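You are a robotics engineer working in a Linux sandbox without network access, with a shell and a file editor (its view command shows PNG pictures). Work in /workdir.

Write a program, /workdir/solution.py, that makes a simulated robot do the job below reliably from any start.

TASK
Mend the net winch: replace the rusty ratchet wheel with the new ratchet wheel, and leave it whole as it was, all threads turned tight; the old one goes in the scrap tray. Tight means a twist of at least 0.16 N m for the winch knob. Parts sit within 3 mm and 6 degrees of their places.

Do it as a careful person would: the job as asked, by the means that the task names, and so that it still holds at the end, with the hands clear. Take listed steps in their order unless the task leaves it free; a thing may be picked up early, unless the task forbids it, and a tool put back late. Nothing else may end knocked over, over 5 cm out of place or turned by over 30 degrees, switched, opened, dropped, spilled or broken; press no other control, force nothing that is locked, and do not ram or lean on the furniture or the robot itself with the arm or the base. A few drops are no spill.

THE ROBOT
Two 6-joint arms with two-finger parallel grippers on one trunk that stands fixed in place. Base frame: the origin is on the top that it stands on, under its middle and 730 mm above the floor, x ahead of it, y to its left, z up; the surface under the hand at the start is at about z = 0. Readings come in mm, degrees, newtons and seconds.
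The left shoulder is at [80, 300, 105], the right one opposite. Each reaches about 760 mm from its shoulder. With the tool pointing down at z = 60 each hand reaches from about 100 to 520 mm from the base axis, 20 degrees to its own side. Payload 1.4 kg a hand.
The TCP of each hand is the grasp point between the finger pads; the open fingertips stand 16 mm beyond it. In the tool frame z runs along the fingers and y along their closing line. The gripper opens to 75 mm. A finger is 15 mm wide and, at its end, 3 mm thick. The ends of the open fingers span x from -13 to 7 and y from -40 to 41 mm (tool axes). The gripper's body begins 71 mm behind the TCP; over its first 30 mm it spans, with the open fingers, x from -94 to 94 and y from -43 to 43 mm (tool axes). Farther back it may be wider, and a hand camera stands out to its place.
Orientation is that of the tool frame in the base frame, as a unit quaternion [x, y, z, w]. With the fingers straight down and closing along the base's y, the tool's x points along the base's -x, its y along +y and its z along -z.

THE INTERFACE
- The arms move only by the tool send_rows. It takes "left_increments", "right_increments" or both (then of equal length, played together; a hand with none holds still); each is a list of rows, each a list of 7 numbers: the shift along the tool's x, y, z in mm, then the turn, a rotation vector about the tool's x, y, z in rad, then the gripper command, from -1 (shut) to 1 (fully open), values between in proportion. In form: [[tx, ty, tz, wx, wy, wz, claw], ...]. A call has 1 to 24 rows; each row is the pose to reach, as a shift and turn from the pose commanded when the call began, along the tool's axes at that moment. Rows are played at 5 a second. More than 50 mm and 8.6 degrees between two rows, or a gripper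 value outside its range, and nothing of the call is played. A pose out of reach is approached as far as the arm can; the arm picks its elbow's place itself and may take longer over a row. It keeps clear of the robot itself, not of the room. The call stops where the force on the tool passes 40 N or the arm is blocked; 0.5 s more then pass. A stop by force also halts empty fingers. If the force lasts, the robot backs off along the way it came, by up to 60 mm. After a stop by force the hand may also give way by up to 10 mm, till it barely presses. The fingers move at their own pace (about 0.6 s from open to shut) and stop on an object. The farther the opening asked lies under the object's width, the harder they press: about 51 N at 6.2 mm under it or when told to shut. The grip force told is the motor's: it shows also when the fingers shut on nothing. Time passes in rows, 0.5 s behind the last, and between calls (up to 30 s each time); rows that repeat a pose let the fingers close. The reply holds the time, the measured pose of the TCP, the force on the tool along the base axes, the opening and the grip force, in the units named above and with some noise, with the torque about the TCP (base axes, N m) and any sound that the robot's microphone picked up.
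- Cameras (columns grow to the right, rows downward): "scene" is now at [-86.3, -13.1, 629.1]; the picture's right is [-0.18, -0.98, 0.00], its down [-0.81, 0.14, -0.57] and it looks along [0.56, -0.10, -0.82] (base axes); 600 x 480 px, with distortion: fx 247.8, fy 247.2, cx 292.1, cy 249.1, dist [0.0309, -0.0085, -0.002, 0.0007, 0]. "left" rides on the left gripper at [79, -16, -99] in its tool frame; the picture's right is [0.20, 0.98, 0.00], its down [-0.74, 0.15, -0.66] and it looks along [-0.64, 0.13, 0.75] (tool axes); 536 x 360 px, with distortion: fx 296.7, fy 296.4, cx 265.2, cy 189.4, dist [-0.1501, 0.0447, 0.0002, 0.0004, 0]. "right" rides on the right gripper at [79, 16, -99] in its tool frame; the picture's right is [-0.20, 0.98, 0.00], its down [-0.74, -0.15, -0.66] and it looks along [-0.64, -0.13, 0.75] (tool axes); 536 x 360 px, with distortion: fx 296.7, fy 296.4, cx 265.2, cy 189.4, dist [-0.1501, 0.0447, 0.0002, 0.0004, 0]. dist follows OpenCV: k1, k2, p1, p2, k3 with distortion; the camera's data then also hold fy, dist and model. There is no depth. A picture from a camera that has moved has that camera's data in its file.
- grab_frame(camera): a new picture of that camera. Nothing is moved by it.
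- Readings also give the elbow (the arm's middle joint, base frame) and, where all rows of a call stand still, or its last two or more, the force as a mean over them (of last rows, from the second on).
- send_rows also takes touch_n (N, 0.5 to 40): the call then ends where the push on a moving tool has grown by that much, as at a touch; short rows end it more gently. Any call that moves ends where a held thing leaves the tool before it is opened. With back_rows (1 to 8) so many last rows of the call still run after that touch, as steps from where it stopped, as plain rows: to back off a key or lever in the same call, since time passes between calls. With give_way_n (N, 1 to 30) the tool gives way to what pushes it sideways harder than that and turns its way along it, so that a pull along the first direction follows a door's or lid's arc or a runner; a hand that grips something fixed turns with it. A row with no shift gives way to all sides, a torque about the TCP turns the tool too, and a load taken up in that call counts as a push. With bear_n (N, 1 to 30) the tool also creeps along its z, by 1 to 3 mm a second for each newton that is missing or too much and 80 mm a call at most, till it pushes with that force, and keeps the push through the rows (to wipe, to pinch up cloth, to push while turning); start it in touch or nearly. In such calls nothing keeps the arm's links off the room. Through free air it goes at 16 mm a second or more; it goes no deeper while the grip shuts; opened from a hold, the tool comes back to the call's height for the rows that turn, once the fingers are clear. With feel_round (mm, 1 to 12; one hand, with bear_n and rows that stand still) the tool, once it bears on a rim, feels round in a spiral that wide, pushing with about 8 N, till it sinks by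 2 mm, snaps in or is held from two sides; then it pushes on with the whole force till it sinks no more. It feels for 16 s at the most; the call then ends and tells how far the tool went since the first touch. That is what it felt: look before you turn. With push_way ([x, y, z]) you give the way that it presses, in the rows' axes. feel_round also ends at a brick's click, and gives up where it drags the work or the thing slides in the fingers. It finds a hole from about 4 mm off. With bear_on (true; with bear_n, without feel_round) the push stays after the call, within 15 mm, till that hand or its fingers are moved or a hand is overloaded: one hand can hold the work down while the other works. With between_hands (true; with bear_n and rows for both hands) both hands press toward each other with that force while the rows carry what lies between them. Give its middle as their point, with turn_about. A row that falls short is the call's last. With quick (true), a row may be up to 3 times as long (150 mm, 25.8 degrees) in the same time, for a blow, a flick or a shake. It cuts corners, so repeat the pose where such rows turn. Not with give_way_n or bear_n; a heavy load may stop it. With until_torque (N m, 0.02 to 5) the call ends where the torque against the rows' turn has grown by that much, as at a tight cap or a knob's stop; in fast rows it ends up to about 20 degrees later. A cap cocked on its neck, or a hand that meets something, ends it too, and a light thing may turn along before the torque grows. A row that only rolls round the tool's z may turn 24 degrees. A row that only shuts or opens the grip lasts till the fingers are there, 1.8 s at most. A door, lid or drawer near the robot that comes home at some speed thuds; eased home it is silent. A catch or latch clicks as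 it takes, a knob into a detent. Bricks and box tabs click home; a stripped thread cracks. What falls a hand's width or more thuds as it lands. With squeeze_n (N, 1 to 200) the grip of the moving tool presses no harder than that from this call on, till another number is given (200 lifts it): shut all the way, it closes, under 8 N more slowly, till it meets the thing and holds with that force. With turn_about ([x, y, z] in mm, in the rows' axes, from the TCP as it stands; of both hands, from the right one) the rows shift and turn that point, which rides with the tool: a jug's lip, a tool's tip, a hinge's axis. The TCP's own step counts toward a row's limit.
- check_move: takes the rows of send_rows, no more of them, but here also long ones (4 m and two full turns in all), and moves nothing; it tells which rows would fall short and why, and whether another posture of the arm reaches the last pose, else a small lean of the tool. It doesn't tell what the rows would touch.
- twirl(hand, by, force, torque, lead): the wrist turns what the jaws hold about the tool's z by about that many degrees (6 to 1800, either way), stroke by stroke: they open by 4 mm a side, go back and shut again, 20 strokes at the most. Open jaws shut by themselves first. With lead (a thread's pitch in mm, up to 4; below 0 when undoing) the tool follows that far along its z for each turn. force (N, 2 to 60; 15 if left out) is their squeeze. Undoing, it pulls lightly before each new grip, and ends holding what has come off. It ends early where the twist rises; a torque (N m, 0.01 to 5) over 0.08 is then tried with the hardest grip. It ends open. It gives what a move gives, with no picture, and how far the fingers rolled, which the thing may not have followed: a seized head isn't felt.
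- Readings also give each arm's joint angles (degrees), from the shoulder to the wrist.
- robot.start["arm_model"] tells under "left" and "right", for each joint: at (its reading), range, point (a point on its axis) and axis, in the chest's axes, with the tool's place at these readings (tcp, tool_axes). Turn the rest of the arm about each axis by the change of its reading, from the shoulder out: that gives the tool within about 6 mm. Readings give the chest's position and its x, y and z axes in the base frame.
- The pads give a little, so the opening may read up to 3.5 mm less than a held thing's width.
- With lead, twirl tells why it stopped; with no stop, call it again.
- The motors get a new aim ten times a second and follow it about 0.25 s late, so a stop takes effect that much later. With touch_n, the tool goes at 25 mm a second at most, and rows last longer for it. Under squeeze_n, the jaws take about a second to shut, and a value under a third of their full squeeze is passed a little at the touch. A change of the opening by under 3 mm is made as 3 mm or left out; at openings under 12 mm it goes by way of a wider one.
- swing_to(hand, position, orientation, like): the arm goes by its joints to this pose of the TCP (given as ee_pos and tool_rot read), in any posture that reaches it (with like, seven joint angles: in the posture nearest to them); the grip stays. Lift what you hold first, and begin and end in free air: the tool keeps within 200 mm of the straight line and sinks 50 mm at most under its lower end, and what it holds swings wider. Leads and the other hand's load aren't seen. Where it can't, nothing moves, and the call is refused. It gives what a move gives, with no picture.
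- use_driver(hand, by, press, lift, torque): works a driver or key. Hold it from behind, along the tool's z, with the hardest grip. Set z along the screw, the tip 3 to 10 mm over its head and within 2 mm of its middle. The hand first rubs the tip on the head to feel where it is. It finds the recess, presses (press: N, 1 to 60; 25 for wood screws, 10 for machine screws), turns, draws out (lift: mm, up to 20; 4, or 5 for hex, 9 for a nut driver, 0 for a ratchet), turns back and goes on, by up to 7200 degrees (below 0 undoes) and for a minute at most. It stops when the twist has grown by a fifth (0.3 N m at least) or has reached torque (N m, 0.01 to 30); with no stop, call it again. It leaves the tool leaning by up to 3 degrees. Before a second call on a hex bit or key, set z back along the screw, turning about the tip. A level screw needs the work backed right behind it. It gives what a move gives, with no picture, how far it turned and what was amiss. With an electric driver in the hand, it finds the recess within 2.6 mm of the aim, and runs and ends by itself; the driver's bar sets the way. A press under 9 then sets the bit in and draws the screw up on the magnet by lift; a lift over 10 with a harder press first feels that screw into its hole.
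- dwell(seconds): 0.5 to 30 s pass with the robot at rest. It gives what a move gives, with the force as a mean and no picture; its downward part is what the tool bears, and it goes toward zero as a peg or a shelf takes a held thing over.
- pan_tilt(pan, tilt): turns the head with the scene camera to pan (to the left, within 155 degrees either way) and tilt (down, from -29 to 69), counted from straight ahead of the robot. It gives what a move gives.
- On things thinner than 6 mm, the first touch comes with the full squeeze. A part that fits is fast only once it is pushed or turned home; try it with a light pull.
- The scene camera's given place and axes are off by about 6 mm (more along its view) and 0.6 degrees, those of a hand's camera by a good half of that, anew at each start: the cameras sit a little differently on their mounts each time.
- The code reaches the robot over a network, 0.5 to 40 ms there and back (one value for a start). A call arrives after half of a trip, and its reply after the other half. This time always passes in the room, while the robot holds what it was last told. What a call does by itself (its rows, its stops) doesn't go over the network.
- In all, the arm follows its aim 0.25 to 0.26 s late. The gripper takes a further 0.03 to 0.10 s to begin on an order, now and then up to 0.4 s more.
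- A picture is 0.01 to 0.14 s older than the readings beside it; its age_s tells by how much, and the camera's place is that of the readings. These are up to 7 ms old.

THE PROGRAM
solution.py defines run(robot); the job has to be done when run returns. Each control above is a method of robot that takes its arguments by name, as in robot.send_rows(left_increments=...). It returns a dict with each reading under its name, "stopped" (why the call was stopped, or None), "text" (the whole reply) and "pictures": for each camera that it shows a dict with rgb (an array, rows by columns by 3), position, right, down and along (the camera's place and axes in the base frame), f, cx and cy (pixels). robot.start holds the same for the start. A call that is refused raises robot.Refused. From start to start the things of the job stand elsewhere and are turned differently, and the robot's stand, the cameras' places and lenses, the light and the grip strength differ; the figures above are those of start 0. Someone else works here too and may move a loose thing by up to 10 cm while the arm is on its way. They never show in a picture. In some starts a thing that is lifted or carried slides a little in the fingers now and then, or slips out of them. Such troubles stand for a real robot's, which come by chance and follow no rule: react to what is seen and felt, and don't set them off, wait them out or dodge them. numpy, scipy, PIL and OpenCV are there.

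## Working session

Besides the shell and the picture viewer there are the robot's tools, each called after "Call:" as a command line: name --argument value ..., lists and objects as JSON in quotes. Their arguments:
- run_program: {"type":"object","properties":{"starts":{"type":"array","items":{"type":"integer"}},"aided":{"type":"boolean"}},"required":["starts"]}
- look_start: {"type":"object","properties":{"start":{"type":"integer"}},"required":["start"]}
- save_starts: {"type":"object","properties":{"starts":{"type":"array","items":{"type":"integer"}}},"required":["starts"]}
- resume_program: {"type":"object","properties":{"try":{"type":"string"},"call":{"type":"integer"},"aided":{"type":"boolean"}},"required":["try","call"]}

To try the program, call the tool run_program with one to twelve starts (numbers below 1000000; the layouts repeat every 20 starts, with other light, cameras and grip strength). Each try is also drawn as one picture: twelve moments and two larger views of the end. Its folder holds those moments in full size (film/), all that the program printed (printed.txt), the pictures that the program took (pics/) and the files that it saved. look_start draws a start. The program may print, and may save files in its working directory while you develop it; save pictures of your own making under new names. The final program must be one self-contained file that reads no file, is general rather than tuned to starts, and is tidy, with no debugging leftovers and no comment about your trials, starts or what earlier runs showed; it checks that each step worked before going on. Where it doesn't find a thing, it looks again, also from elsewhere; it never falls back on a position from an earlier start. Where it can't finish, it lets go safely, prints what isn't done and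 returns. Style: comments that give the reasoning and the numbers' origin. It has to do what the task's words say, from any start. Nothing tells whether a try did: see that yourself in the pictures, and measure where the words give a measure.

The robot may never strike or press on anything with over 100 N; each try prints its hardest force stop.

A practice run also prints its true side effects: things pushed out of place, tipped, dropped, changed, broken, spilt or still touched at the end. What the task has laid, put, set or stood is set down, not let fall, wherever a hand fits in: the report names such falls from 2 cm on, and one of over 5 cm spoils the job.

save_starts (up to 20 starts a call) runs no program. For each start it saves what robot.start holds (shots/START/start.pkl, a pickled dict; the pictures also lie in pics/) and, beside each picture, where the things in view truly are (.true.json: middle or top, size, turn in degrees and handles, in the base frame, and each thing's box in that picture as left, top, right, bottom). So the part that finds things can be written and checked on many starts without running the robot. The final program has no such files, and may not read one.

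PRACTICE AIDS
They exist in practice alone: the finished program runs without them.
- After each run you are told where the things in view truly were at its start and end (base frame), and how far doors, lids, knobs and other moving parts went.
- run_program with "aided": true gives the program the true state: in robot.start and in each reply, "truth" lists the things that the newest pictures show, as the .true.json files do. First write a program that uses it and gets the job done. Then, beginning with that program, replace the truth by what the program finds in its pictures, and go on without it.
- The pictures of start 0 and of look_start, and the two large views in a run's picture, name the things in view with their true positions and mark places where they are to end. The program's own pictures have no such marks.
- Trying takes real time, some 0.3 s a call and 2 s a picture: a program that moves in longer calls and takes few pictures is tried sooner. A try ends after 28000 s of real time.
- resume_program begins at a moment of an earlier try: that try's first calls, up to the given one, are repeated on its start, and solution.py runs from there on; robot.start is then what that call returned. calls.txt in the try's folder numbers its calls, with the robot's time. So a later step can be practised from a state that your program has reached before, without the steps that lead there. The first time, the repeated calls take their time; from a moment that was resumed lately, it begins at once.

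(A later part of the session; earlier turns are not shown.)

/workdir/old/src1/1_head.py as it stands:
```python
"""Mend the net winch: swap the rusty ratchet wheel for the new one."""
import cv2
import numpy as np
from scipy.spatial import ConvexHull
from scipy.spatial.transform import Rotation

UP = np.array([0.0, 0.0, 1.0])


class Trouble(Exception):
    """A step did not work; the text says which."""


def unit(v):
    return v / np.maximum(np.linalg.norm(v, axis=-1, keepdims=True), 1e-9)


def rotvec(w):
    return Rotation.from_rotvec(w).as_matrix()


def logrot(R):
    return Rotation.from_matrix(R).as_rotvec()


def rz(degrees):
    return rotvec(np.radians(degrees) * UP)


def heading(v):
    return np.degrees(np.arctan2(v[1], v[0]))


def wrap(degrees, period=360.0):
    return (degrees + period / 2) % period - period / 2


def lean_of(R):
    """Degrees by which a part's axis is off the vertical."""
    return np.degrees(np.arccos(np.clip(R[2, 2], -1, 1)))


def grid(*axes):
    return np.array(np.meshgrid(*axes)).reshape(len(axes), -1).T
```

```bash
cd /workdir; ls; wc -l src/*; cat src/1_head.py src/2_*.py
```

```text
__pycache__
dev
looks
old
pics
runs
shots
solution.py
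src
start0
  102 src/1_head.py
  332 src/2_vision.py
  100 src/3_shapes.py
  299 src/4_arm.py
  284 src/5_bench.py
  201 src/6_plan.py
  535 src/7_job.py
 1853 total
"""Mend the net winch: swap the rusty ratchet wheel for the new one.

The winch is a stack on an upright shaft: ratchet wheel, drum, crank, knob. The knob is unscrewed and
put aside, the drum is lifted off with the crank riding on it, the wheels are swapped, and all goes
back in reverse. The bores have 0.6 mm of play and the arms' readings are several millimetres off, so
models of the parts are fitted to the hand cameras' pictures before each grasp and each fit.
Lengths are in mm, angles in degrees, forces in N.
"""
import cv2
import numpy as np
from scipy.linalg import block_diag
from scipy.spatial import ConvexHull
from scipy.spatial.distance import cdist
from scipy.spatial.transform import Rotation

UP = np.array([0.0, 0.0, 1.0])


class Trouble(Exception):
    """A step did not work; the text says which."""


class Slipped(Trouble):
    """A part has left the fingers."""


def unit(v):
    return v / np.maximum(np.linalg.norm(v, axis=-1, keepdims=True), 1e-9)


def rotvec(w):
    return Rotation.from_rotvec(w).as_matrix()


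def logrot(R):
    return Rotation.from_matrix(R).as_rotvec()


def rz(degrees):
    c, s = np.cos(np.radians(degrees)), np.sin(np.radians(degrees))
    return np.array([[c, -s, 0], [s, c, 0], [0, 0, 1]])


def ahead(degrees):
    return rz(degrees)[:, 0]


def heading(v):
    return np.degrees(np.arctan2(v[1], v[0]))


def wrap(degrees, period=360.0):
    return (degrees + period / 2) % period - period / 2


def lean_of(R):
    """Degrees by which a part's axis is off the vertical."""
    return np.degrees(np.arccos(np.clip(R[2, 2], -1, 1)))


def apart(a, b):
    """Level distance between points."""
    return np.linalg.norm((a - b)[..., :2], axis=-1)


def grid(*axes):
    return np.array(np.meshgrid(*axes)).reshape(len(axes), -1).T


def square(reach, step):
    """Level shifts on a grid round zero."""
    axis = np.arange(-(reach // step), reach // step + 1) * step
    return grid(axis, axis, [0.0])


def doubt(mm, degrees):
    """Covariance of a pose from the expected size of its errors, single numbers or one per axis."""
    return np.diag(np.r_[np.ones(3) * mm, np.ones(3) * np.radians(degrees)] ** 2)


class Pose:
    """A place and axes, in the base frame or riding on another pose."""

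    def __init__(self, p=(0, 0, 0), R=np.eye(3), parent=None):
        self.p, self.R, self.parent = np.array(p, float), np.array(R, float), parent

    def world(self):
        if self.parent is None:
            return self.p, self.R
        p, R = self.parent.world()
        return p + R @ self.p, R @ self.R

    def chain(self):
        return [self] + (self.parent.chain() if self.parent else [])

    def ride_on(self, parent):
        """Change the parent and stay in place."""
        p, R = self.world()
        origin, axes = parent.world() if parent else (np.zeros(3), np.eye(3))
        self.p, self.R, self.parent = (p - origin) @ axes, axes.T @ R, parent


# ---------------------------------------------------------------- solids, and fitting them to pictures

# Typical picture colours. Only the direction of the step between two of them is used, so light and
# colour cast matter little. Bare steel mirrors its surroundings and has no colour to expect.
COLOURS = dict(blue=(58, 82, 135), board=(112, 124, 122), wood=(205, 165, 115), rust=(112, 74, 58),
               black=(45, 45, 45), strap=(165, 163, 150), red=(185, 45, 38), finger=(56, 54, 52),
               screw=(95, 95, 95), brass=(120, 100, 50), bright=(150, 150, 152), steel=None)

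# A solid tells where rays hit it, and gives points on the edges that an eye may see: each with the
# edge's direction and the outward side. Its weight is the trust in those edges; 0 only hides others.


def along(a, b, step):
    m = max(1, int(np.linalg.norm(b - a) / step))
    return a + np.outer((np.arange(m) + 0.5) / m, b - a), np.tile(unit(b - a), (m, 1))


def nonzero(x):
    return np.where(np.abs(x) < 1e-9, 1e-9, x)


class Round:
    """An upright cylinder, or with r1 a cone; rims tells whether its lower and upper rim show."""

    def __init__(self, r, z0, z1, colour, at=(0, 0), r1=None, weight=1.0, rims=(1, 1)):
        self.r0, self.r1, self.z0, self.z1 = r, r if r1 is None else r1, z0, z1
        self.colour, self.at, self.weight, self.rims = colour, np.array([*at, 0.0]), weight, rims
        self.slope = (self.r1 - self.r0) / (z1 - z0)
        self.centre = self.at + [0, 0, (z0 + z1) / 2]
        self.size = np.hypot(max(self.r0, self.r1), (z1 - z0) / 2)

    def hit(self, o, d):
        o, k = o - self.at, self.slope
        r = self.r0 + k * (o[2] - self.z0)
        a = d[:, 0] ** 2 + d[:, 1] ** 2 - (k * d[:, 2]) ** 2
        b = d[:, :2] @ o[:2] - r * k * d[:, 2]
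        disc = b * b - a * (o[:2] @ o[:2] - r * r)
        t = (-b - np.sqrt(np.maximum(disc, 0))) / nonzero(a)
        z = o[2] + t * d[:, 2]
        best = np.where((disc > 0) & (t > 0) & (z >= self.z0) & (z <= self.z1), t, np.inf)
        for z, r in ((self.z0, self.r0), (self.z1, self.r1)):
            t = (z - o[2]) / nonzero(d[:, 2])
            inside = (t > 0) & (np.linalg.norm(o[:2] + t[:, None] * d[:, :2], axis=1) <= r)
            best = np.where(inside, np.minimum(t, best), best)
        return best

    def edges(self, eye, step):
        out, e, k = [], eye - self.at, self.slope
        for z, r, shows in zip((self.z0, self.z1), (self.r0, self.r1), self.rims):
            if shows:
                a = np.linspace(0, 2 * np.pi, max(12, int(2 * np.pi * r / step)), endpoint=False)
                n = np.c_[np.cos(a), np.sin(a), 0 * a]
                out.append((self.at + r * n + z * UP, np.cross(UP, n), n))
        c = (self.r0 + k * (e[2] - self.z0)) / max(np.hypot(e[0], e[1]), 1e-6)
        if self.z1 - self.z0 > 2.5 and abs(c) < 1:
            for side in (-1, 1):
                n = ahead(heading(e) + side * np.degrees(np.arccos(c)))
                P, T = along(self.at + self.r0 * n + self.z0 * UP, self.at + self.r1 * n + self.z1 * UP, step)
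                out.append((P, T, np.tile(n, (len(P), 1))))
        return out


class Prism:
    """An upright prism on an anticlockwise outline; with a fillet its edges show only in outline."""

    def __init__(self, corners, z0, z1, colour, weight=1.0, fillet=0.0, rims=(1, 1)):
        self.a = np.array(corners, float)
        self.e = np.roll(self.a, -1, 0) - self.a
        self.n = unit(np.c_[self.e[:, 1], -self.e[:, 0], 0 * self.e[:, 0]])
        self.z0, self.z1, self.colour, self.weight, self.fillet, self.rims = z0, z1, colour, weight, fillet, rims
        self.centre = np.r_[self.a.mean(0), (z0 + z1) / 2]
        self.size = np.hypot(np.linalg.norm(self.a - self.centre[:2], axis=1).max(), (z1 - z0) / 2)

    def hit(self, o, d):
        rel = self.a - o[:2]
        den = nonzero(np.outer(d[:, 0], self.e[:, 1]) - np.outer(d[:, 1], self.e[:, 0]))
        t = (rel[:, 0] * self.e[:, 1] - rel[:, 1] * self.e[:, 0]) / den
        u = (np.outer(d[:, 1], rel[:, 0]) - np.outer(d[:, 0], rel[:, 1])) / den
        crosses = (u >= 0) & (u < 1)
        z = o[2] + t * d[:, 2:]
        best = np.where(crosses & (t > 0) & (z >= self.z0) & (z <= self.z1), t, np.inf).min(1)
        for z in (self.z0, self.z1):
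            tz = (z - o[2]) / nonzero(d[:, 2])
            inside = (tz > 0) & ((crosses & (t > tz[:, None])).sum(1) % 2 == 1)
            best = np.where(inside, np.minimum(tz, best), best)
        return best

    def edges(self, eye, step):
        out = []
        for i, (a, e, n) in enumerate(zip(self.a, self.e, self.n)):
            facing = (eye[:2] - a) @ n[:2] > 0
            for z, up, shows in zip((self.z0, self.z1), (-1, 1), self.rims):
                outline = facing != ((eye[2] - z) * up > 0)
                if shows and (outline or facing and not self.fillet):
                    P, T = along(np.r_[a, z], np.r_[a + e, z], step)
                    if self.fillet:
                        m = unit(np.cross(T, P - eye))
                        P = P + self.fillet * (m * np.sign(m @ (n + up * UP))[:, None] - n - up * UP)
                    out.append((P, T, np.tile(n, (len(P), 1))))
            if self.z1 - self.z0 > 4 and not self.fillet:
                P, T = along(np.r_[a, self.z0], np.r_[a, self.z1], step)
                out.append((P, T, np.tile(unit(n + self.n[i - 1]), (len(P), 1))))
        return out


class Hull:
    """The convex hull of some corners, of which only the outline shows; a hollow one is open at the top."""

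    def __init__(self, corners, colour, hollow=False):
        self.v, self.colour, self.weight, self.hollow = np.array(corners, float), colour, 1.0, hollow
        self.hull = ConvexHull(self.v)
        self.centre = self.v.mean(0)
        self.size = np.linalg.norm(self.v - self.centre, axis=1).max()

    def hit(self, o, d):
        eq = self.hull.equations
        den = nonzero(d @ eq[:, :3].T)
        t = -(eq[:, :3] @ o + eq[:, 3]) / den
        near, far = np.where(den < 0, t, -np.inf).max(1), np.where(den > 0, t, np.inf).min(1)
        into = self.hollow & (o[2] + near * d[:, 2] > self.v[:, 2].max() - 0.01)
        return np.where((near < far) & (near > 0), np.where(into, far - 2, near), np.inf)  # walls 2 mm thick

    def edges(self, eye, step):
        eq, out = self.hull.equations, []
        seen = eq[:, :3] @ eye + eq[:, 3] > 0
        for i in np.flatnonzero(seen):
            for k, j in enumerate(self.hull.neighbors[i]):
                if not seen[j]:
                    P, T = along(*self.v[np.delete(self.hull.simplices[i], k)], step)
                    out.append((P, T, np.tile(unit(eq[i, :3] + eq[j, :3]), (len(P), 1))))
        return out


class Body:
    def __init__(self, solids, pose, name=''):
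        self.solids, self.pose, self.name = solids, pose, name

    def at(self):
        return self.pose.world()[0]

    def yaw(self):
        return heading(self.pose.world()[1][:, 0])


def cast(bodies, eye, d):
    """Distance along each ray to the first solid, and that solid's number."""
    best, which, k = np.full(len(d), np.inf), np.full(len(d), -1), 0
    for body in bodies:
        p, R = body.pose.world()
        o, local = (eye - p) @ R, d @ R
        for s in body.solids:
            c = s.centre - o
            near = np.flatnonzero(c @ c - np.maximum(local @ c, 0) ** 2 <= s.size ** 2)
            if len(near):
                t = s.hit(o, local[near])
                closer = t < best[near]
                best[near[closer]], which[near[closer]] = t[closer], k
            k += 1
    return best, which


def camera_pose(pic):
    axes = np.c_[pic['right'], pic['down'], pic['along']]
    return Pose(pic['position'], Rotation.from_matrix(axes).as_matrix())


class View:
    """A picture and the pose of its camera."""

    def __init__(self, pic, pose):
        self.pic, self.pose, self.f = pic, pose, pic['f']
        self.rgb = cv2.GaussianBlur(pic['rgb'].astype(np.float32), (0, 0), 0.6)
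        self.h, self.w = self.rgb.shape[:2]

    def eye(self):
        return self.pose.world()[0]

    def project(self, X):
        p, R = self.pose.world()
        c = (X - p) @ R
        z = np.maximum(c[..., 2], 1e-3)
        x, y = np.clip(c[..., 0] / z, -2, 2), np.clip(c[..., 1] / z, -2, 2)
        k1, k2, p1, p2, k3 = self.pic.get('dist', np.zeros(5))
        r2 = x * x + y * y
        g = 1 + r2 * (k1 + r2 * (k2 + r2 * k3))
        u, v = x * g + 2 * p1 * x * y + p2 * (r2 + 2 * x * x), y * g + p1 * (r2 + 2 * y * y) + 2 * p2 * x * y
        return np.stack([self.pic['cx'] + self.f * u, self.pic['cy'] + self.pic.get('fy', self.f) * v], -1)

    def inside(self, uv, margin=3):
        return np.all((uv >= margin) & (uv < np.array([self.w, self.h]) - margin), axis=-1)

    def sample(self, uv):
        flat = uv.reshape(len(uv), -1, 2).astype(np.float32)
        colours = cv2.remap(self.rgb, flat, None, cv2.INTER_LINEAR, borderMode=cv2.BORDER_REPLICATE)
        return colours.reshape(*uv.shape[:-1], 3)


def tone(logstep):
    """A step in log colour with most of its brightness taken out, since shadows change that."""
    return logstep - 0.6 * logstep.mean(-1, keepdims=True)


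class Edges:
    """The points of a body's edges that a view can see, some px pixels apart."""

    def __init__(self, view, body, scene, px=4.0):
        self.view, self.body = view, body
        eye, (p, R) = view.eye(), body.pose.world()
        local = (eye - p) @ R
        solids = [s for b in scene for s in b.solids]
        first = sum(len(b.solids) for b in scene[:scene.index(body)])
        pieces = [(*e, np.full(len(e[0]), first + k)) for k, s in enumerate(body.solids) if s.weight
                  for e in s.edges(local, px * np.linalg.norm(local - s.centre) / view.f)]
        P, T, N, own = (np.concatenate(x) for x in zip(*pieces))
        keep = view.inside(view.project(P @ R.T + p))
        P, T, N, own = P[keep], T[keep], N[keep], own[keep]
        X = P @ R.T + p
        dist = np.linalg.norm(X - eye, axis=1)
        across = np.cross(T @ R.T, unit(X - eye))
        M = unit(across) * (dist / view.f)[:, None]  # one pixel across the edge
        # Three rays a point: is it hidden, and what lies on either side of it?
        t, which = cast(scene, eye, unit(np.vstack([X + 0.3 * N @ R.T, X + 1.5 * M, X - 1.5 * M]) - eye))
        _, plus, minus = which.reshape(3, -1)
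        keep = (t[:len(X)] > dist - 1.2) & ((plus == own) | (minus == own)) & (np.linalg.norm(across, axis=1) > 0.25)
        logs = np.log(np.array([COLOURS[s.colour] or (np.nan,) * 3 for s in solids] + [(np.nan,) * 3]) + 10.0)
        step = tone(logs[plus] - logs[minus])
        size = np.linalg.norm(step, axis=1)
        # Between like colours an edge shows only on shiny metal.
        keep &= ~(size < 0.1) | np.array([s.colour in ('steel', 'bright') for s in solids])[own]
        self.known, self.step = (size >= 0.1)[keep], np.nan_to_num(unit(step))[keep]
        self.weight = (np.array([s.weight for s in solids])[own] * np.where(size < 0.1, 0.5, 1))[keep]
        self.P, self.T, self.M = P[keep], T[keep], (M @ R)[keep]

    def placed(self):
        p, R = self.body.pose.world()
        return self.P @ R.T + p, self.M @ R.T, self.T @ R.T

    def strength(self, step, colour):
        """How well colour steps (per pixel, across the edge) match the expected ones: 0 to 1."""
        g = tone(step / (colour + 10))
        size = np.linalg.norm(g, axis=-1) + 1e-6
        match = np.maximum((g * self.step[:, None]).sum(-1), 0) / size
        # Steps of 3.5 % a pixel stand clear of the cameras' grain.
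        return size ** 2 / (size ** 2 + 0.035 ** 2) * np.where(self.known[:, None], match ** 2, 0.6)

    def measure(self, reach):
        """Look so many pixels across every edge point for the three likeliest colour steps."""
        X, M, T = self.placed()
        uv = self.view.project(X)
        across, lengthwise = self.view.project(X + M) - uv, unit(self.view.project(X + 0.1 * T) - uv)
        s = np.arange(-reach - 1.5, reach + 1.6, 0.5)
        at = uv[:, None] + s[:, None] * across[:, None]
        profile = sum(self.view.sample(at + k * lengthwise[:, None]) for k in (-1.3, 0, 1.3)) / 3
        step = (profile[:, 4:] + profile[:, 3:-1] - profile[:, 1:-3] - profile[:, :-4]) / 3
        score = self.strength(step, profile[:, 2:-2]) * self.view.inside(at[:, 2:-2], 1)
        size = np.linalg.norm(step, axis=-1)
        a, b, c = size[:, :-2], size[:, 1:-1], size[:, 2:]
        score = score[:, 1:-1] * ((b > a) & (b >= c))
        where = s[3:-3] + 0.25 * (a - c) / np.minimum(a - 2 * b + c, -1e-6)  # the top of a parabola
        top = np.argsort(-score, axis=1)[:, :3]
        self.score = np.take_along_axis(score, top, 1)
        self.where = np.where(self.score > 0, np.take_along_axis(where, top, 1), 0)
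        p, R = self.view.pose.world()
        self.X0, self.M0 = (X - p) @ R, M @ R / (M * M).sum(1, keepdims=True)

    def offsets(self):
        """Pixels from the model's edges, as the poses now stand, to the steps found; points; pixels per mm."""
        p, R = self.view.pose.world()
        X = self.placed()[0]
        c = (X - p) @ R
        depth = np.linalg.norm(c, axis=1) / np.linalg.norm(self.X0, axis=1)
        return self.where - (((c - self.X0) * self.M0).sum(1) / depth)[:, None], X, self.M0 @ R.T / depth[:, None]

    def support(self):
        """For each point, how surely the picture has its edge within a pixel."""
        return (self.score * np.exp(-0.5 * self.offsets()[0] ** 2)).max(1)


def fit(targets, scene, free, reaches=(8, 5, 3), expected=None):
    """Move the free poses till the edges of the targets [(view, body)] lie on the pictures' colour steps.

    free gives each pose's covariance round where it is expected (by default where it stands).
    Returns the edges and the poses' covariances after the fit.
    """
    poses = list(free)
    expected = [(expected or {}).get(q, (q.p, q.R)) for q in poses]
    prior = np.linalg.inv(block_diag(*free.values()))
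    for reach in reaches:
        sets = [e for e in (Edges(view, body, scene) for view, body in targets) if len(e.P)]
        for e in sets:
            e.measure(reach)
        # Gauss-Newton; each point leans on the steps near it, and ever nearer ones as the fit closes in.
        for width in np.geomspace(reach / 2, max(reach / 4.5, 0.7), 6):
            H = prior.copy()
            g = prior @ np.concatenate([np.r_[p - q.p, logrot(R @ q.R.T)] for q, (p, R) in zip(poses, expected)])
            for e in sets:
                r, X, M = e.offsets()
                w = e.score * np.exp(-0.5 * (r / width) ** 2)
                w = w / (w.sum(1, keepdims=True) + 0.25) * e.weight[:, None] / (2.0 * width) ** 2
                J = np.zeros((len(X), len(poses), 6))
                for sign, chain in ((1, e.body.pose.chain()), (-1, e.view.pose.chain())):
                    for q in filter(free.__contains__, chain):
                        axes = q.parent.world()[1] if q.parent else np.eye(3)
                        J[:, poses.index(q)] += sign * np.c_[M @ axes, np.cross(X - q.world()[0], M) @ axes]
                J = J.reshape(len(X), -1)
                H += J.T @ (J * w.sum(1)[:, None])
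                g += J.T @ (w * r).sum(1)
            for q, d in zip(poses, np.linalg.solve(H, g).reshape(-1, 6)):
                q.p, q.R = q.p + d[:3], rotvec(d[3:]) @ q.R
    C = np.linalg.inv(H)
    return sets, {q: C[6 * k:6 * k + 6, 6 * k:6 * k + 6] for k, q in enumerate(poses)}


def support(sets, *bodies):
    """Mean support of those bodies' edges; a body that is barely in view gets little."""
    found = [e.support() for e in sets if e.body in bodies]
    return sum(s.sum() for s in found) / max(sum(len(s) for s in found), 25)


def search(view, bodies, scene, shifts, px=6.0, width=1.5):
    """For each shift of the bodies, how well their edges meet colour steps that wide in pixels."""
    total, weight = np.zeros(len(shifts)), 1e-9
    for e in (Edges(view, body, scene, px) for body in bodies):
        if len(e.P):
            X, M, _ = e.placed()
            a, b = (view.project((X + side * width * M)[:, None] + shifts) for side in (-1, 1))
            ca, cb = view.sample(a), view.sample(b)
            total += e.weight @ (e.strength((cb - ca) / 3, (ca + cb) / 2) * view.inside(a))
            weight += e.weight.sum()
    return total / weight
```

```bash
cd /workdir; cat src/3_*.py src/4_*.py
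```

```text
# ---------------------------------------------------------------- the things of the job

# All sizes were measured by fitting these shapes to pictures from several sides.
BOARD_TOP, TRAY_FLOOR, SHAFT_TOP = 11.0, 4.0, 131.0
TIP = np.array([0.5, 0.0, 16.0])  # between the fingertips, in the tool frame


def rect(x0, x1, y0, y1):
    return [(x0, y0), (x1, y0), (x1, y1), (x0, y1)]


def plate_shape():
    """Origin under the shaft, x towards the pawl: plate, feet, screws, pawl and shaft."""
    pawl = [(52.5, -35.4), (65.5, -36.4), (66.7, 1.4), (59.5, 12.8)]
    return [Prism(rect(-60, 100, -50, 50), 21, 26.4, 'blue', fillet=1.5, rims=(0, 1)),
            *[Prism(rect(-58, 98, y - 6, y + 6), BOARD_TOP, 21, 'blue', weight=0) for y in (-42, 42)],
            *[Round(4.7, 26.4, 27.3, 'screw', (x, y), rims=(0, 1)) for x in (-50, 90) for y in (-40, 40)],
            Prism(pawl, 40.5, 40.8, 'bright', weight=0.5, rims=(0, 1)),
            Round(5.0, 26.4, SHAFT_TOP, 'steel')]


def tray_shape():
    corners = [rz(90 * k) @ ((half - 11) * np.array([1, 1, 0]) + 11 * ahead(a)) + z * UP
               for half, z in ((61.2, 0), (62.5, 28)) for k in range(4) for a in (0, 30, 60, 90)]
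    return [Hull(corners, 'red', hollow=True)]


def wheel_shape(disc, hub):
    """Sixteen saw teeth, the square hub and the dark mouth of its bore."""
    teeth = [r * ahead(22.5 * k + 1.2)[:2] for k in range(16) for r in (34.5, 40.0)]
    return [Prism(teeth, 0, 6, disc), Prism(rect(-10.5, 10.5, -10.5, 10.5), 6, 20.8, hub),
            Round(5.6, 20.8, 20.9, 'black', rims=(0, 1))]


def drum_shape():
    return [Round(27.5, 0, 6, 'black'), Round(26.85, 6, 49.7, 'strap', rims=(1, 0)), Round(27.5, 49.7, 54.4, 'black')]


def crank_shape():
    arm = [(20, -9), *[(83.5, 0) + 9 * ahead(a)[:2] for a in range(-90, 91, 30)], (20, 9)]
    return [Round(22.9, 0, 20, 'steel'), Prism(arm, 0, 4.6, 'steel'),
            Round(5.5, 4.6, 29.4, 'red', (83.5, 0), 10.6, rims=(1, 0)),
            Round(10.6, 29.4, 41.4, 'red', (83.5, 0), 9.05, rims=(0, 1))]


def knob_shape():
    return [Round(17.45, 1.2, 13.9, 'black'), Round(6.8, 13.9, 14.1, 'brass', rims=(0, 1))]


# Sections of the two finger wedges: tool z, then x of the near and far side, y of the inner and outer.
FINGERS = (((16.0, 7.0, -5.0, -0.6, 2.9), (-8.6, 7.1, -25.9, 0.9, 7.0),
            (-52.3, 7.4, -62.9, 3.5, 25.4), (-61, 7.4, -70.3, 4.0, 25.8)),
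           ((16.8, 5.9, -6.5, 0.1, 3.4), (-5.7, 5.6, -24.6, 0.4, 7.0),
            (-46.9, 4.9, -57.9, 1.0, 24.0), (-61, 4.7, -69.2, 1.2, 24.7)))


def hand_shape(opening, mirror):
    """Rail and motor, which only hide things, and the fingers; the left hand mirrors the right."""
    solids = [Prism(rect(-50, 12, -95, 95), -85, -61, 'finger', weight=0),
              Round(36, -190, -85, 'finger', (-12, 0), weight=0)]
    for sections, way in zip(FINGERS, (mirror, -mirror)):
        rings = [[(x, way * (opening / 2 + y), z) for x in (near, far) for y in (inner, outer)]
                 for z, near, far, inner, outer in sections]
        solids += [Hull(rings[0] + rings[1], 'finger'), Hull(rings[1] + rings[2] + rings[3], 'finger')]
    return solids


def hand_balls(opening, mirror):
    """Balls (x, y, z, radius) that wrap the fingers, the rail, the motor and the camera."""
    fingers = [(x, side * (opening / 2 + y), z, r) for side in (-1, 1)
               for x, y, z, r in ((0, 1, 11, 8), (-7, 3, -5, 16), (-18, 7, -28, 25), (-45, 12, -55, 26))]
    rail = [(-15, y, -78, 30) for y in (-72, -36, 0, 36, 72)]
    return np.array(fingers + rail + [(-8, 0, -125, 42), (-8, 0, -180, 45), (86, 16 * mirror, -104, 30)])


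class Part(Body):
    """A thing that can be moved, with what the job needs to know of it.

    seat: height of its foot on the shaft.   bore: height of its bore's mouth above its foot.
    width: across the grip.   low: height of the fingers' lowest corner above its foot.
    depth: how far above the fingertips the pads should bear.   tilts: of the tool, best first.
    period: the turn after which it looks the same, 0 if it is round.
    weight, centre: what the arm has to carry, and where; measured from the arm's sag.
    """

    def __init__(self, name, solids, radius, period, seat=0.0, bore=0.0, width=0.0, low=0.0, depth=0.0, tilts=(),
                 weight=0.0, centre=(0, 0, 0)):
        super().__init__(solids, Pose(), name)
        self.radius, self.period, self.seat, self.bore = radius, period, seat, bore
        self.width, self.low, self.depth, self.tilts = width, low, depth, tilts
        self.weight, self.centre = weight, np.array(centre, float)
        self.place = None  # None while not found, else 'winch', 'hand' or 'loose'
        # Points on its edges as seen from above, for keeping clear of it.
        self.points = np.vstack([e[0] for s in solids for e in s.edges(np.array([1.0, 2.0, 5000.0]), 14)])

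    def cloud(self):
        p, R = self.pose.world()
        return self.points @ R.T + p


# ---------------------------------------------------------------- the arms

JOINTS = [0, 1, 3, 4, 5, 6]  # of the seven readings, the third is a dummy
# Measured on free moves: degrees by which each joint trails its aim, and N mm it takes per radian of that.
FRICTION = np.array([0.35, 0.65, 0.7, 0.75, 0.5, 0.55])
STIFFNESS = np.array([80.0, 80, 80, 10, 10, 10]) * 1000
# Expected errors of the readings: the joints' zeros, their bending (degrees per 100 mm of lever), a shift
# of the whole arm against the bench as the scene camera saw it, and a shift of the tool on the wrist.
ERRORS = np.array([1.5, 1.2, 1.5, 4, 2.5, 2.5, 0, 0.1, 0.15, 0.5, 0.5, 0, 9, 9, 5, 1.5, 1.5, 2])
# What may change from look to look through the joints' play.
DRIFT = np.array([0.08, 0.1, 0.1, 0.25, 0.25, 0.25, 0, 0, 0, 0, 0, 0, 0.3, 0.3, 0.3, 0, 0, 0])


def pointing(yaw, tilt):
    """Tool axes with the fingers tilted outward along a heading and closing level."""
    return rz(yaw) @ rotvec([0, np.radians(180 - tilt), 0])


class Kinematics:
    """The arm as its readings have it."""

    def __init__(self, start, side):
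        model = {key: np.array(value) for key, value in start['arm_model'][side].items()}
        chest, axes = np.array(start['chest position']), np.array(start['chest axes'])
        self.at, self.limits = model['at'][JOINTS], model['range'][JOINTS]
        self.points, self.axes = chest + model['point'][JOINTS] @ axes, unit(model['axis'][JOINTS] @ axes)
        self.tcp, self.R = chest + model['tcp'] @ axes, Rotation.from_matrix((model['tool_axes'] @ axes).T).as_matrix()

    def chain(self, q):
        """A point on each joint's axis, those axes, and the tool's place and axes."""
        R, t, points, axes = np.eye(3), np.zeros(3), [], []
        for point, axis, turn in zip(self.points, self.axes, rotvec(self.axes * np.radians(q - self.at)[:, None])):
            points.append(R @ point + t)
            axes.append(R @ axis)
            t, R = t + R @ (point - turn @ point), R @ turn
        return np.array(points), np.array(axes), R @ self.tcp + t, R @ self.R

    def forward(self, q):
        """Tool place, tool axes and the Jacobian (per radian)."""
        points, axes, p, R = self.chain(q)
        return p, R, np.vstack([np.cross(axes, p - points).T, axes.T])

    def inverse(self, p, R, q):
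        """Joint angles near q for a tool pose, and the Jacobian there; None if there are none."""
        scale = np.array([1, 1, 1, 200, 200, 200])
        for _ in range(20):
            p1, R1, J = self.forward(q)
            error, A = scale * np.r_[p - p1, logrot(R @ R1.T)], scale[:, None] * J
            if np.linalg.norm(error) < 0.02:
                return q, J
            step = np.linalg.solve(A.T @ A + 4 * np.eye(6), A.T @ error)
            q = q + np.degrees(step * min(1, 0.5 / np.abs(step).max()))
        return None

    def margin(self, q):
        return min((q - self.limits[:, 0]).min(), (self.limits[:, 1] - q).min())


class Hand:
    """An arm, moved by joint aims. Poses given to it are true ones: a Kalman filter learns from each look
    how the readings err, and the aims lead by the joints' friction and by the sag under a load."""

    def __init__(self, robot, side):
        self.robot, self.side, self.mirror = robot, side, 1 if side == 'right' else -1
        self.kin = Kinematics(robot.start, side)
        self.errors, self.looks = np.zeros(len(ERRORS)), 0
        self.sag, self.drag, self.way = np.zeros(6), FRICTION.copy(), np.zeros(6)
        self.claw, self.load, self.tool = 1.0, None, Pose()
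        self.read(robot.start)
        self.aim, self.home = self.q.copy(), self.q.copy()
        # Degrees at the joints come with only millimetres at the fingertips: a shift of the arm offsets them.
        mix = np.eye(len(ERRORS))
        mix[12:15, :12] = -self.sensitivity()[:3, :12]
        self.unsure = mix @ np.diag(ERRORS ** 2) @ mix.T
        self.camera = camera_pose(robot.start['pictures'][side])
        self.camera.ride_on(self.tool)
        self.told_mount, self.told_axes = self.camera.p, self.camera.R
        self.find_camera(View(robot.start['pictures'][side], self.camera))

    def find_camera(self, view):
        """The camera sits some millimetres off its told place; the outline of the fingers shows by how much."""
        steps = np.arange(-12, 12.1, 1.5)
        shifts = grid(steps, steps, 1.4 * steps)
        scores = search(view, [self.body], [self.body], shifts @ self.camera.world()[1].T, px=10)
        self.camera.p = self.camera.p - self.camera.R @ shifts[scores.argmax()]
        fit([(view, self.body)], [self.body], {self.camera: doubt(5, 0.2)}, reaches=(6, 4, 3))

    def true_pose(self, q):
        e = self.errors
        lever = self.kin.forward(q + e[:6])[2][2] / 100
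        p, R, J = self.kin.forward(q + e[:6] + e[6:12] * lever)
        return p + e[12:15] + R @ e[15:], R, J

    def solve(self, tip, R, near=None, margin=3.0):
        """Joint readings that truly put the fingertips there, so many degrees from their ends; or None."""
        e = self.errors
        if near is None:
            roll = wrap(self.bearing(tip) - heading(R[:, 1]) + 90)
            near = self.home + [self.mirror * self.bearing(tip), -20, 30, -20, 0, self.mirror * roll]
        found = self.kin.inverse(tip - R @ (TIP + e[15:]) - e[12:15], R, near + e[:6])
        if found is not None:
            q = found[0] - e[:6] - e[6:12] * found[1][2] / 100
            if self.kin.margin(q) >= margin:
                return q
        return None

    def read(self, reply):
        self.opening, self.torque = reply[self.side + '_opening'], np.array(reply[self.side + '_wrist_torque'])
        self.force, self.q = np.array(reply[self.side + '_force']), np.array(reply[self.side + '_joint angles'])[JOINTS]
        self.body = Body(hand_shape(self.opening, self.mirror), self.tool)
        self.refine(np.array(reply[self.side + '_ee_pos']), Rotation.from_quat(reply[self.side + '_tool_rot']).as_matrix())

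    def refine(self, p, R):
        """The tool's pose is told more finely than the joint angles."""
        exact = self.kin.inverse(p, R, self.q)
        self.q = self.q if exact is None else exact[0]
        self.update()

    def update(self):
        self.tool.p, self.tool.R, self.J = self.true_pose(self.q)

    def sensitivity(self):
        """How the true tool pose changes with each of the errors."""
        J = np.radians(self.J)
        return np.hstack([J, J * self.J[2] / 100, np.eye(6, 3), np.eye(6, 3) @ self.tool.R])

    def before_look(self):
        """Covariance of the tool's pose as it is known without the coming picture."""
        self.unsure = self.unsure + np.diag(DRIFT ** 2)
        H = self.sensitivity()
        return H @ self.unsure @ H.T

    def after_look(self, covariance):
        """Learn from the tool pose that a fit has left behind."""
        p, R, H = self.tool.p, self.tool.R, self.sensitivity()
        before = H @ self.unsure @ H.T
        gain = self.unsure @ H.T @ np.linalg.inv(before)
        for _ in range(3):
            p1, R1, _ = self.true_pose(self.q)
            self.errors = self.errors + gain @ np.r_[p - p1, logrot(R @ R1.T)]
        self.unsure = self.unsure - gain @ (before - covariance) @ gain.T
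        self.looks += 1

    def links(self):
        """Upper arm and forearm as rods, which hide things from the cameras."""
        points, rods = self.kin.chain(self.q)[0], []
        for a, b, radius in ((points[0] * [1, 1, 0], points[1], 50), (points[1], points[2], 42),
                             (points[2], points[3], 62), (points[3], points[5], 45)):
            z = unit(b - a)
            x = unit(np.cross(z, [0.3, 1, 0.2]))
            rod = Round(radius, -20, np.linalg.norm(b - a) + 30, 'steel', weight=0)
            rods.append(Body([rod], Pose(a, np.c_[x, np.cross(z, x), z])))
        return rods

    def balls(self, q, load=np.zeros((0, 4))):
        """Middles and radii of balls round the hand, its load and the forearm at these joint readings."""
        p, R, _ = self.true_pose(q)
        balls = np.vstack([hand_balls(self.opening if len(load) else 75, self.mirror), load])
        joints = self.kin.chain(q)[0]
        return np.vstack([balls[:, :3] @ R.T + p, np.linspace(joints[2], joints[3], 4)]), np.r_[balls[:, 3], [55] * 4]

    def distance(self, p):
        return apart(p, self.kin.points[0])

    def bearing(self, p):
        return heading(p - self.kin.points[0])

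    def tip(self):
        return self.tool.p + self.tool.R @ TIP

    def carrying_to(self, p, yaw):
        """Fingertip place and tool axes that stand the load upright with its foot at p."""
        R = rz(yaw) @ self.load.pose.R.T
        return p + R @ (TIP - self.load.pose.p), R

    def line(self, *stops, pace=25.0, start=None):
        """Joint path on straight lines through the stops (fingertip place, tool axes), pace mm a row."""
        path = [self.q if start is None else start]
        p0, R0, _ = self.true_pose(path[0])
        p0 = p0 + R0 @ TIP
        for p1, R1 in stops:
            w = logrot(R0.T @ R1)
            n = int(max(np.linalg.norm(p1 - p0) / pace, np.degrees(np.linalg.norm(w)) / min(7.0, pace / 2))) + 1
            for k in np.arange(1, n + 1) / n:
                path.append(self.solve(p0 + k * (p1 - p0), R0 @ rotvec(k * w), path[-1], margin=0))
                if path[-1] is None:
                    raise Trouble(f'the {self.side} hand cannot reach {np.round(p1)}')
            p0, R0 = p1, R1
        return path[1:]

    def rows(self, steps):
        p0, R0, _ = self.kin.forward(self.aim)
        poses = [(*self.kin.forward(q)[:2], claw) for q, claw in steps]
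        return {self.side + '_increments': [np.r_[(p - p0) @ R0, logrot(R0.T @ R), c].tolist() for p, R, c in poses]}

    def allows(self, path):
        """Whether the robot would follow this path without meeting itself."""
        some = path[::-(len(path) // 24 + 1)][::-1]
        try:
            return 'short' not in self.robot.check_move(**self.rows([(q, self.claw) for q in some]))['text']
        except self.robot.Refused:
            return False

    def send(self, aims, claws=None, **options):
        """Play joint aims as rows, split up where they pass a row's limits; False if the robot stopped them."""
        limit, steps, last = 2.9 if options.get('quick') else 0.97, [], self.aim
        for aim, claw in zip(aims, claws or [self.claw] * len(aims)):
            aim = np.clip(aim, self.kin.limits[:, 0] + 0.3, self.kin.limits[:, 1] - 0.3)
            (p0, R0, _), (p1, R1, _) = self.kin.forward(last), self.kin.forward(aim)
            size = max(np.linalg.norm(p1 - p0) / 50, np.degrees(np.linalg.norm(logrot(R0.T @ R1))) / 8.6)
            steps += [(q, claw) for q in np.linspace(last, aim, int(size / limit) + 2)[1:]]
            last = aim
        for first in range(0, len(steps), 24):
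            reply = self.robot.send_rows(**self.rows(steps[first:first + 24]), **options)
            self.aim, self.claw = steps[first:first + 24][-1]
            self.read(reply)
            if reply['stopped'] or any('out of reach' in key for key in reply):
                self.aim, self.way = self.q.copy(), np.zeros(6)
                return False
        return True

    def strain(self, q, push):
        """Degrees by which the aims must lie beyond q to carry the load and push with that force."""
        _, R, J = self.kin.forward(q + self.errors[:6])
        wrench = np.r_[push, np.cross(R @ TIP, push)].astype(float)
        if self.load:
            lift, pose = self.load.weight * UP, self.load.pose
            wrench += np.r_[lift, np.cross(R @ (pose.p + pose.R @ self.load.centre), lift)]
        return self.sag + np.degrees(J.T @ wrench / STIFFNESS)

    def lead(self, path, push=(0, 0, 0), start=None):
        """Aims that run ahead of the path by each joint's friction."""
        aims, turned = [], self.q if start is None else start
        for q in path:
            moved = np.abs(q - turned) > 0.1
            self.way, turned = np.where(moved, np.sign(q - turned), self.way), np.where(moved, q, turned)
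            aims.append(q + self.strain(q, push) + self.way * self.drag)
        return aims

    def follow(self, path, free=True, push=(0, 0, 0), **options):
        """Run along a joint path. In free air, what it misses the end by trims the sag and the friction."""
        before, aims = self.q, self.lead(path, push)
        done = self.send(aims + aims[-1:], **options)
        if done and free:
            miss = np.clip(path[-1] - self.q, -1.5, 1.5) * (np.abs(self.q - before) > 0.4)
            self.sag = self.sag + 0.35 * miss
            self.drag = np.clip(self.drag + 0.15 * self.way * miss, 0.5 * FRICTION, 2 * FRICTION)
        return done

    def move(self, *stops, pace=25.0, **options):
        return self.follow(self.line(*stops, pace=pace), **options)

    def nudge(self, tip, R, point=TIP, height=1.0):
        """One small step that brings a point of the tool closer to where that pose has it.

        A joint that starts to move jumps by some 0.15 degrees, so of all choices of joints to move
        the one is taken that is likely to end best; height is the weight of an error in height.
        """
        p, R1, J = self.true_pose(self.q)
        J[:3] += np.cross(J[3:].T, R1 @ point).T
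        scale = np.array([1, 1, height, 30, 30, 25])
        error = scale * np.r_[tip + R @ (point - TIP) - p - R1 @ point, logrot(R @ R1.T)]
        J, choices = np.radians(J) * scale[:, None], []
        for use in grid(*[(False, True)] * 6)[1:]:
            step = np.zeros(6)
            step[use] = np.linalg.lstsq(J[:, use], error, rcond=None)[0]
            choices.append((np.sum((error - J @ step) ** 2) + np.sum((0.15 * J[:, use]) ** 2), step))
        step = min(choices, key=lambda choice: choice[0])[1]
        way = np.sign(step)
        fresh = self.q + step + self.strain(self.q, (0, 0, 0)) + way * self.drag
        further = np.where(way == self.way, self.aim + 0.7 * step, fresh)
        aim = np.where(way == 0, self.aim, way * np.maximum(way * fresh, way * further))
        self.way = np.where(way == 0, self.way, way)
        self.send([aim, aim])

    def relax(self, claw=None):
        """Aim at where the arm is, so that it neither pushes nor springs away; then work the fingers."""
        self.way, aim = np.zeros(6), self.q + self.strain(self.q, (0, 0, 0))
        self.send([aim] * 3, [self.claw, self.claw, self.claw if claw is None else claw])

    def check_hold(self):
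        if self.load and self.opening < self.load.width - 4:
            raise Slipped(f'the {self.load.name} has slipped from the {self.side} hand')

    def shut(self):
        self.send([self.aim] * 2, [-1.0] * 2)

    def picture(self):
        pic = self.robot.grab_frame(camera=self.side)['pictures'][self.side]
        told = camera_pose(pic)  # newer than the last readings: the arm creeps on a little
        R = told.R @ self.told_axes.T
        self.refine(told.p - R @ self.told_mount, R)
        return View(pic, self.camera)


def claw_for(opening):
    return float(np.clip(opening / 37.5 - 1, -1, 1))
```

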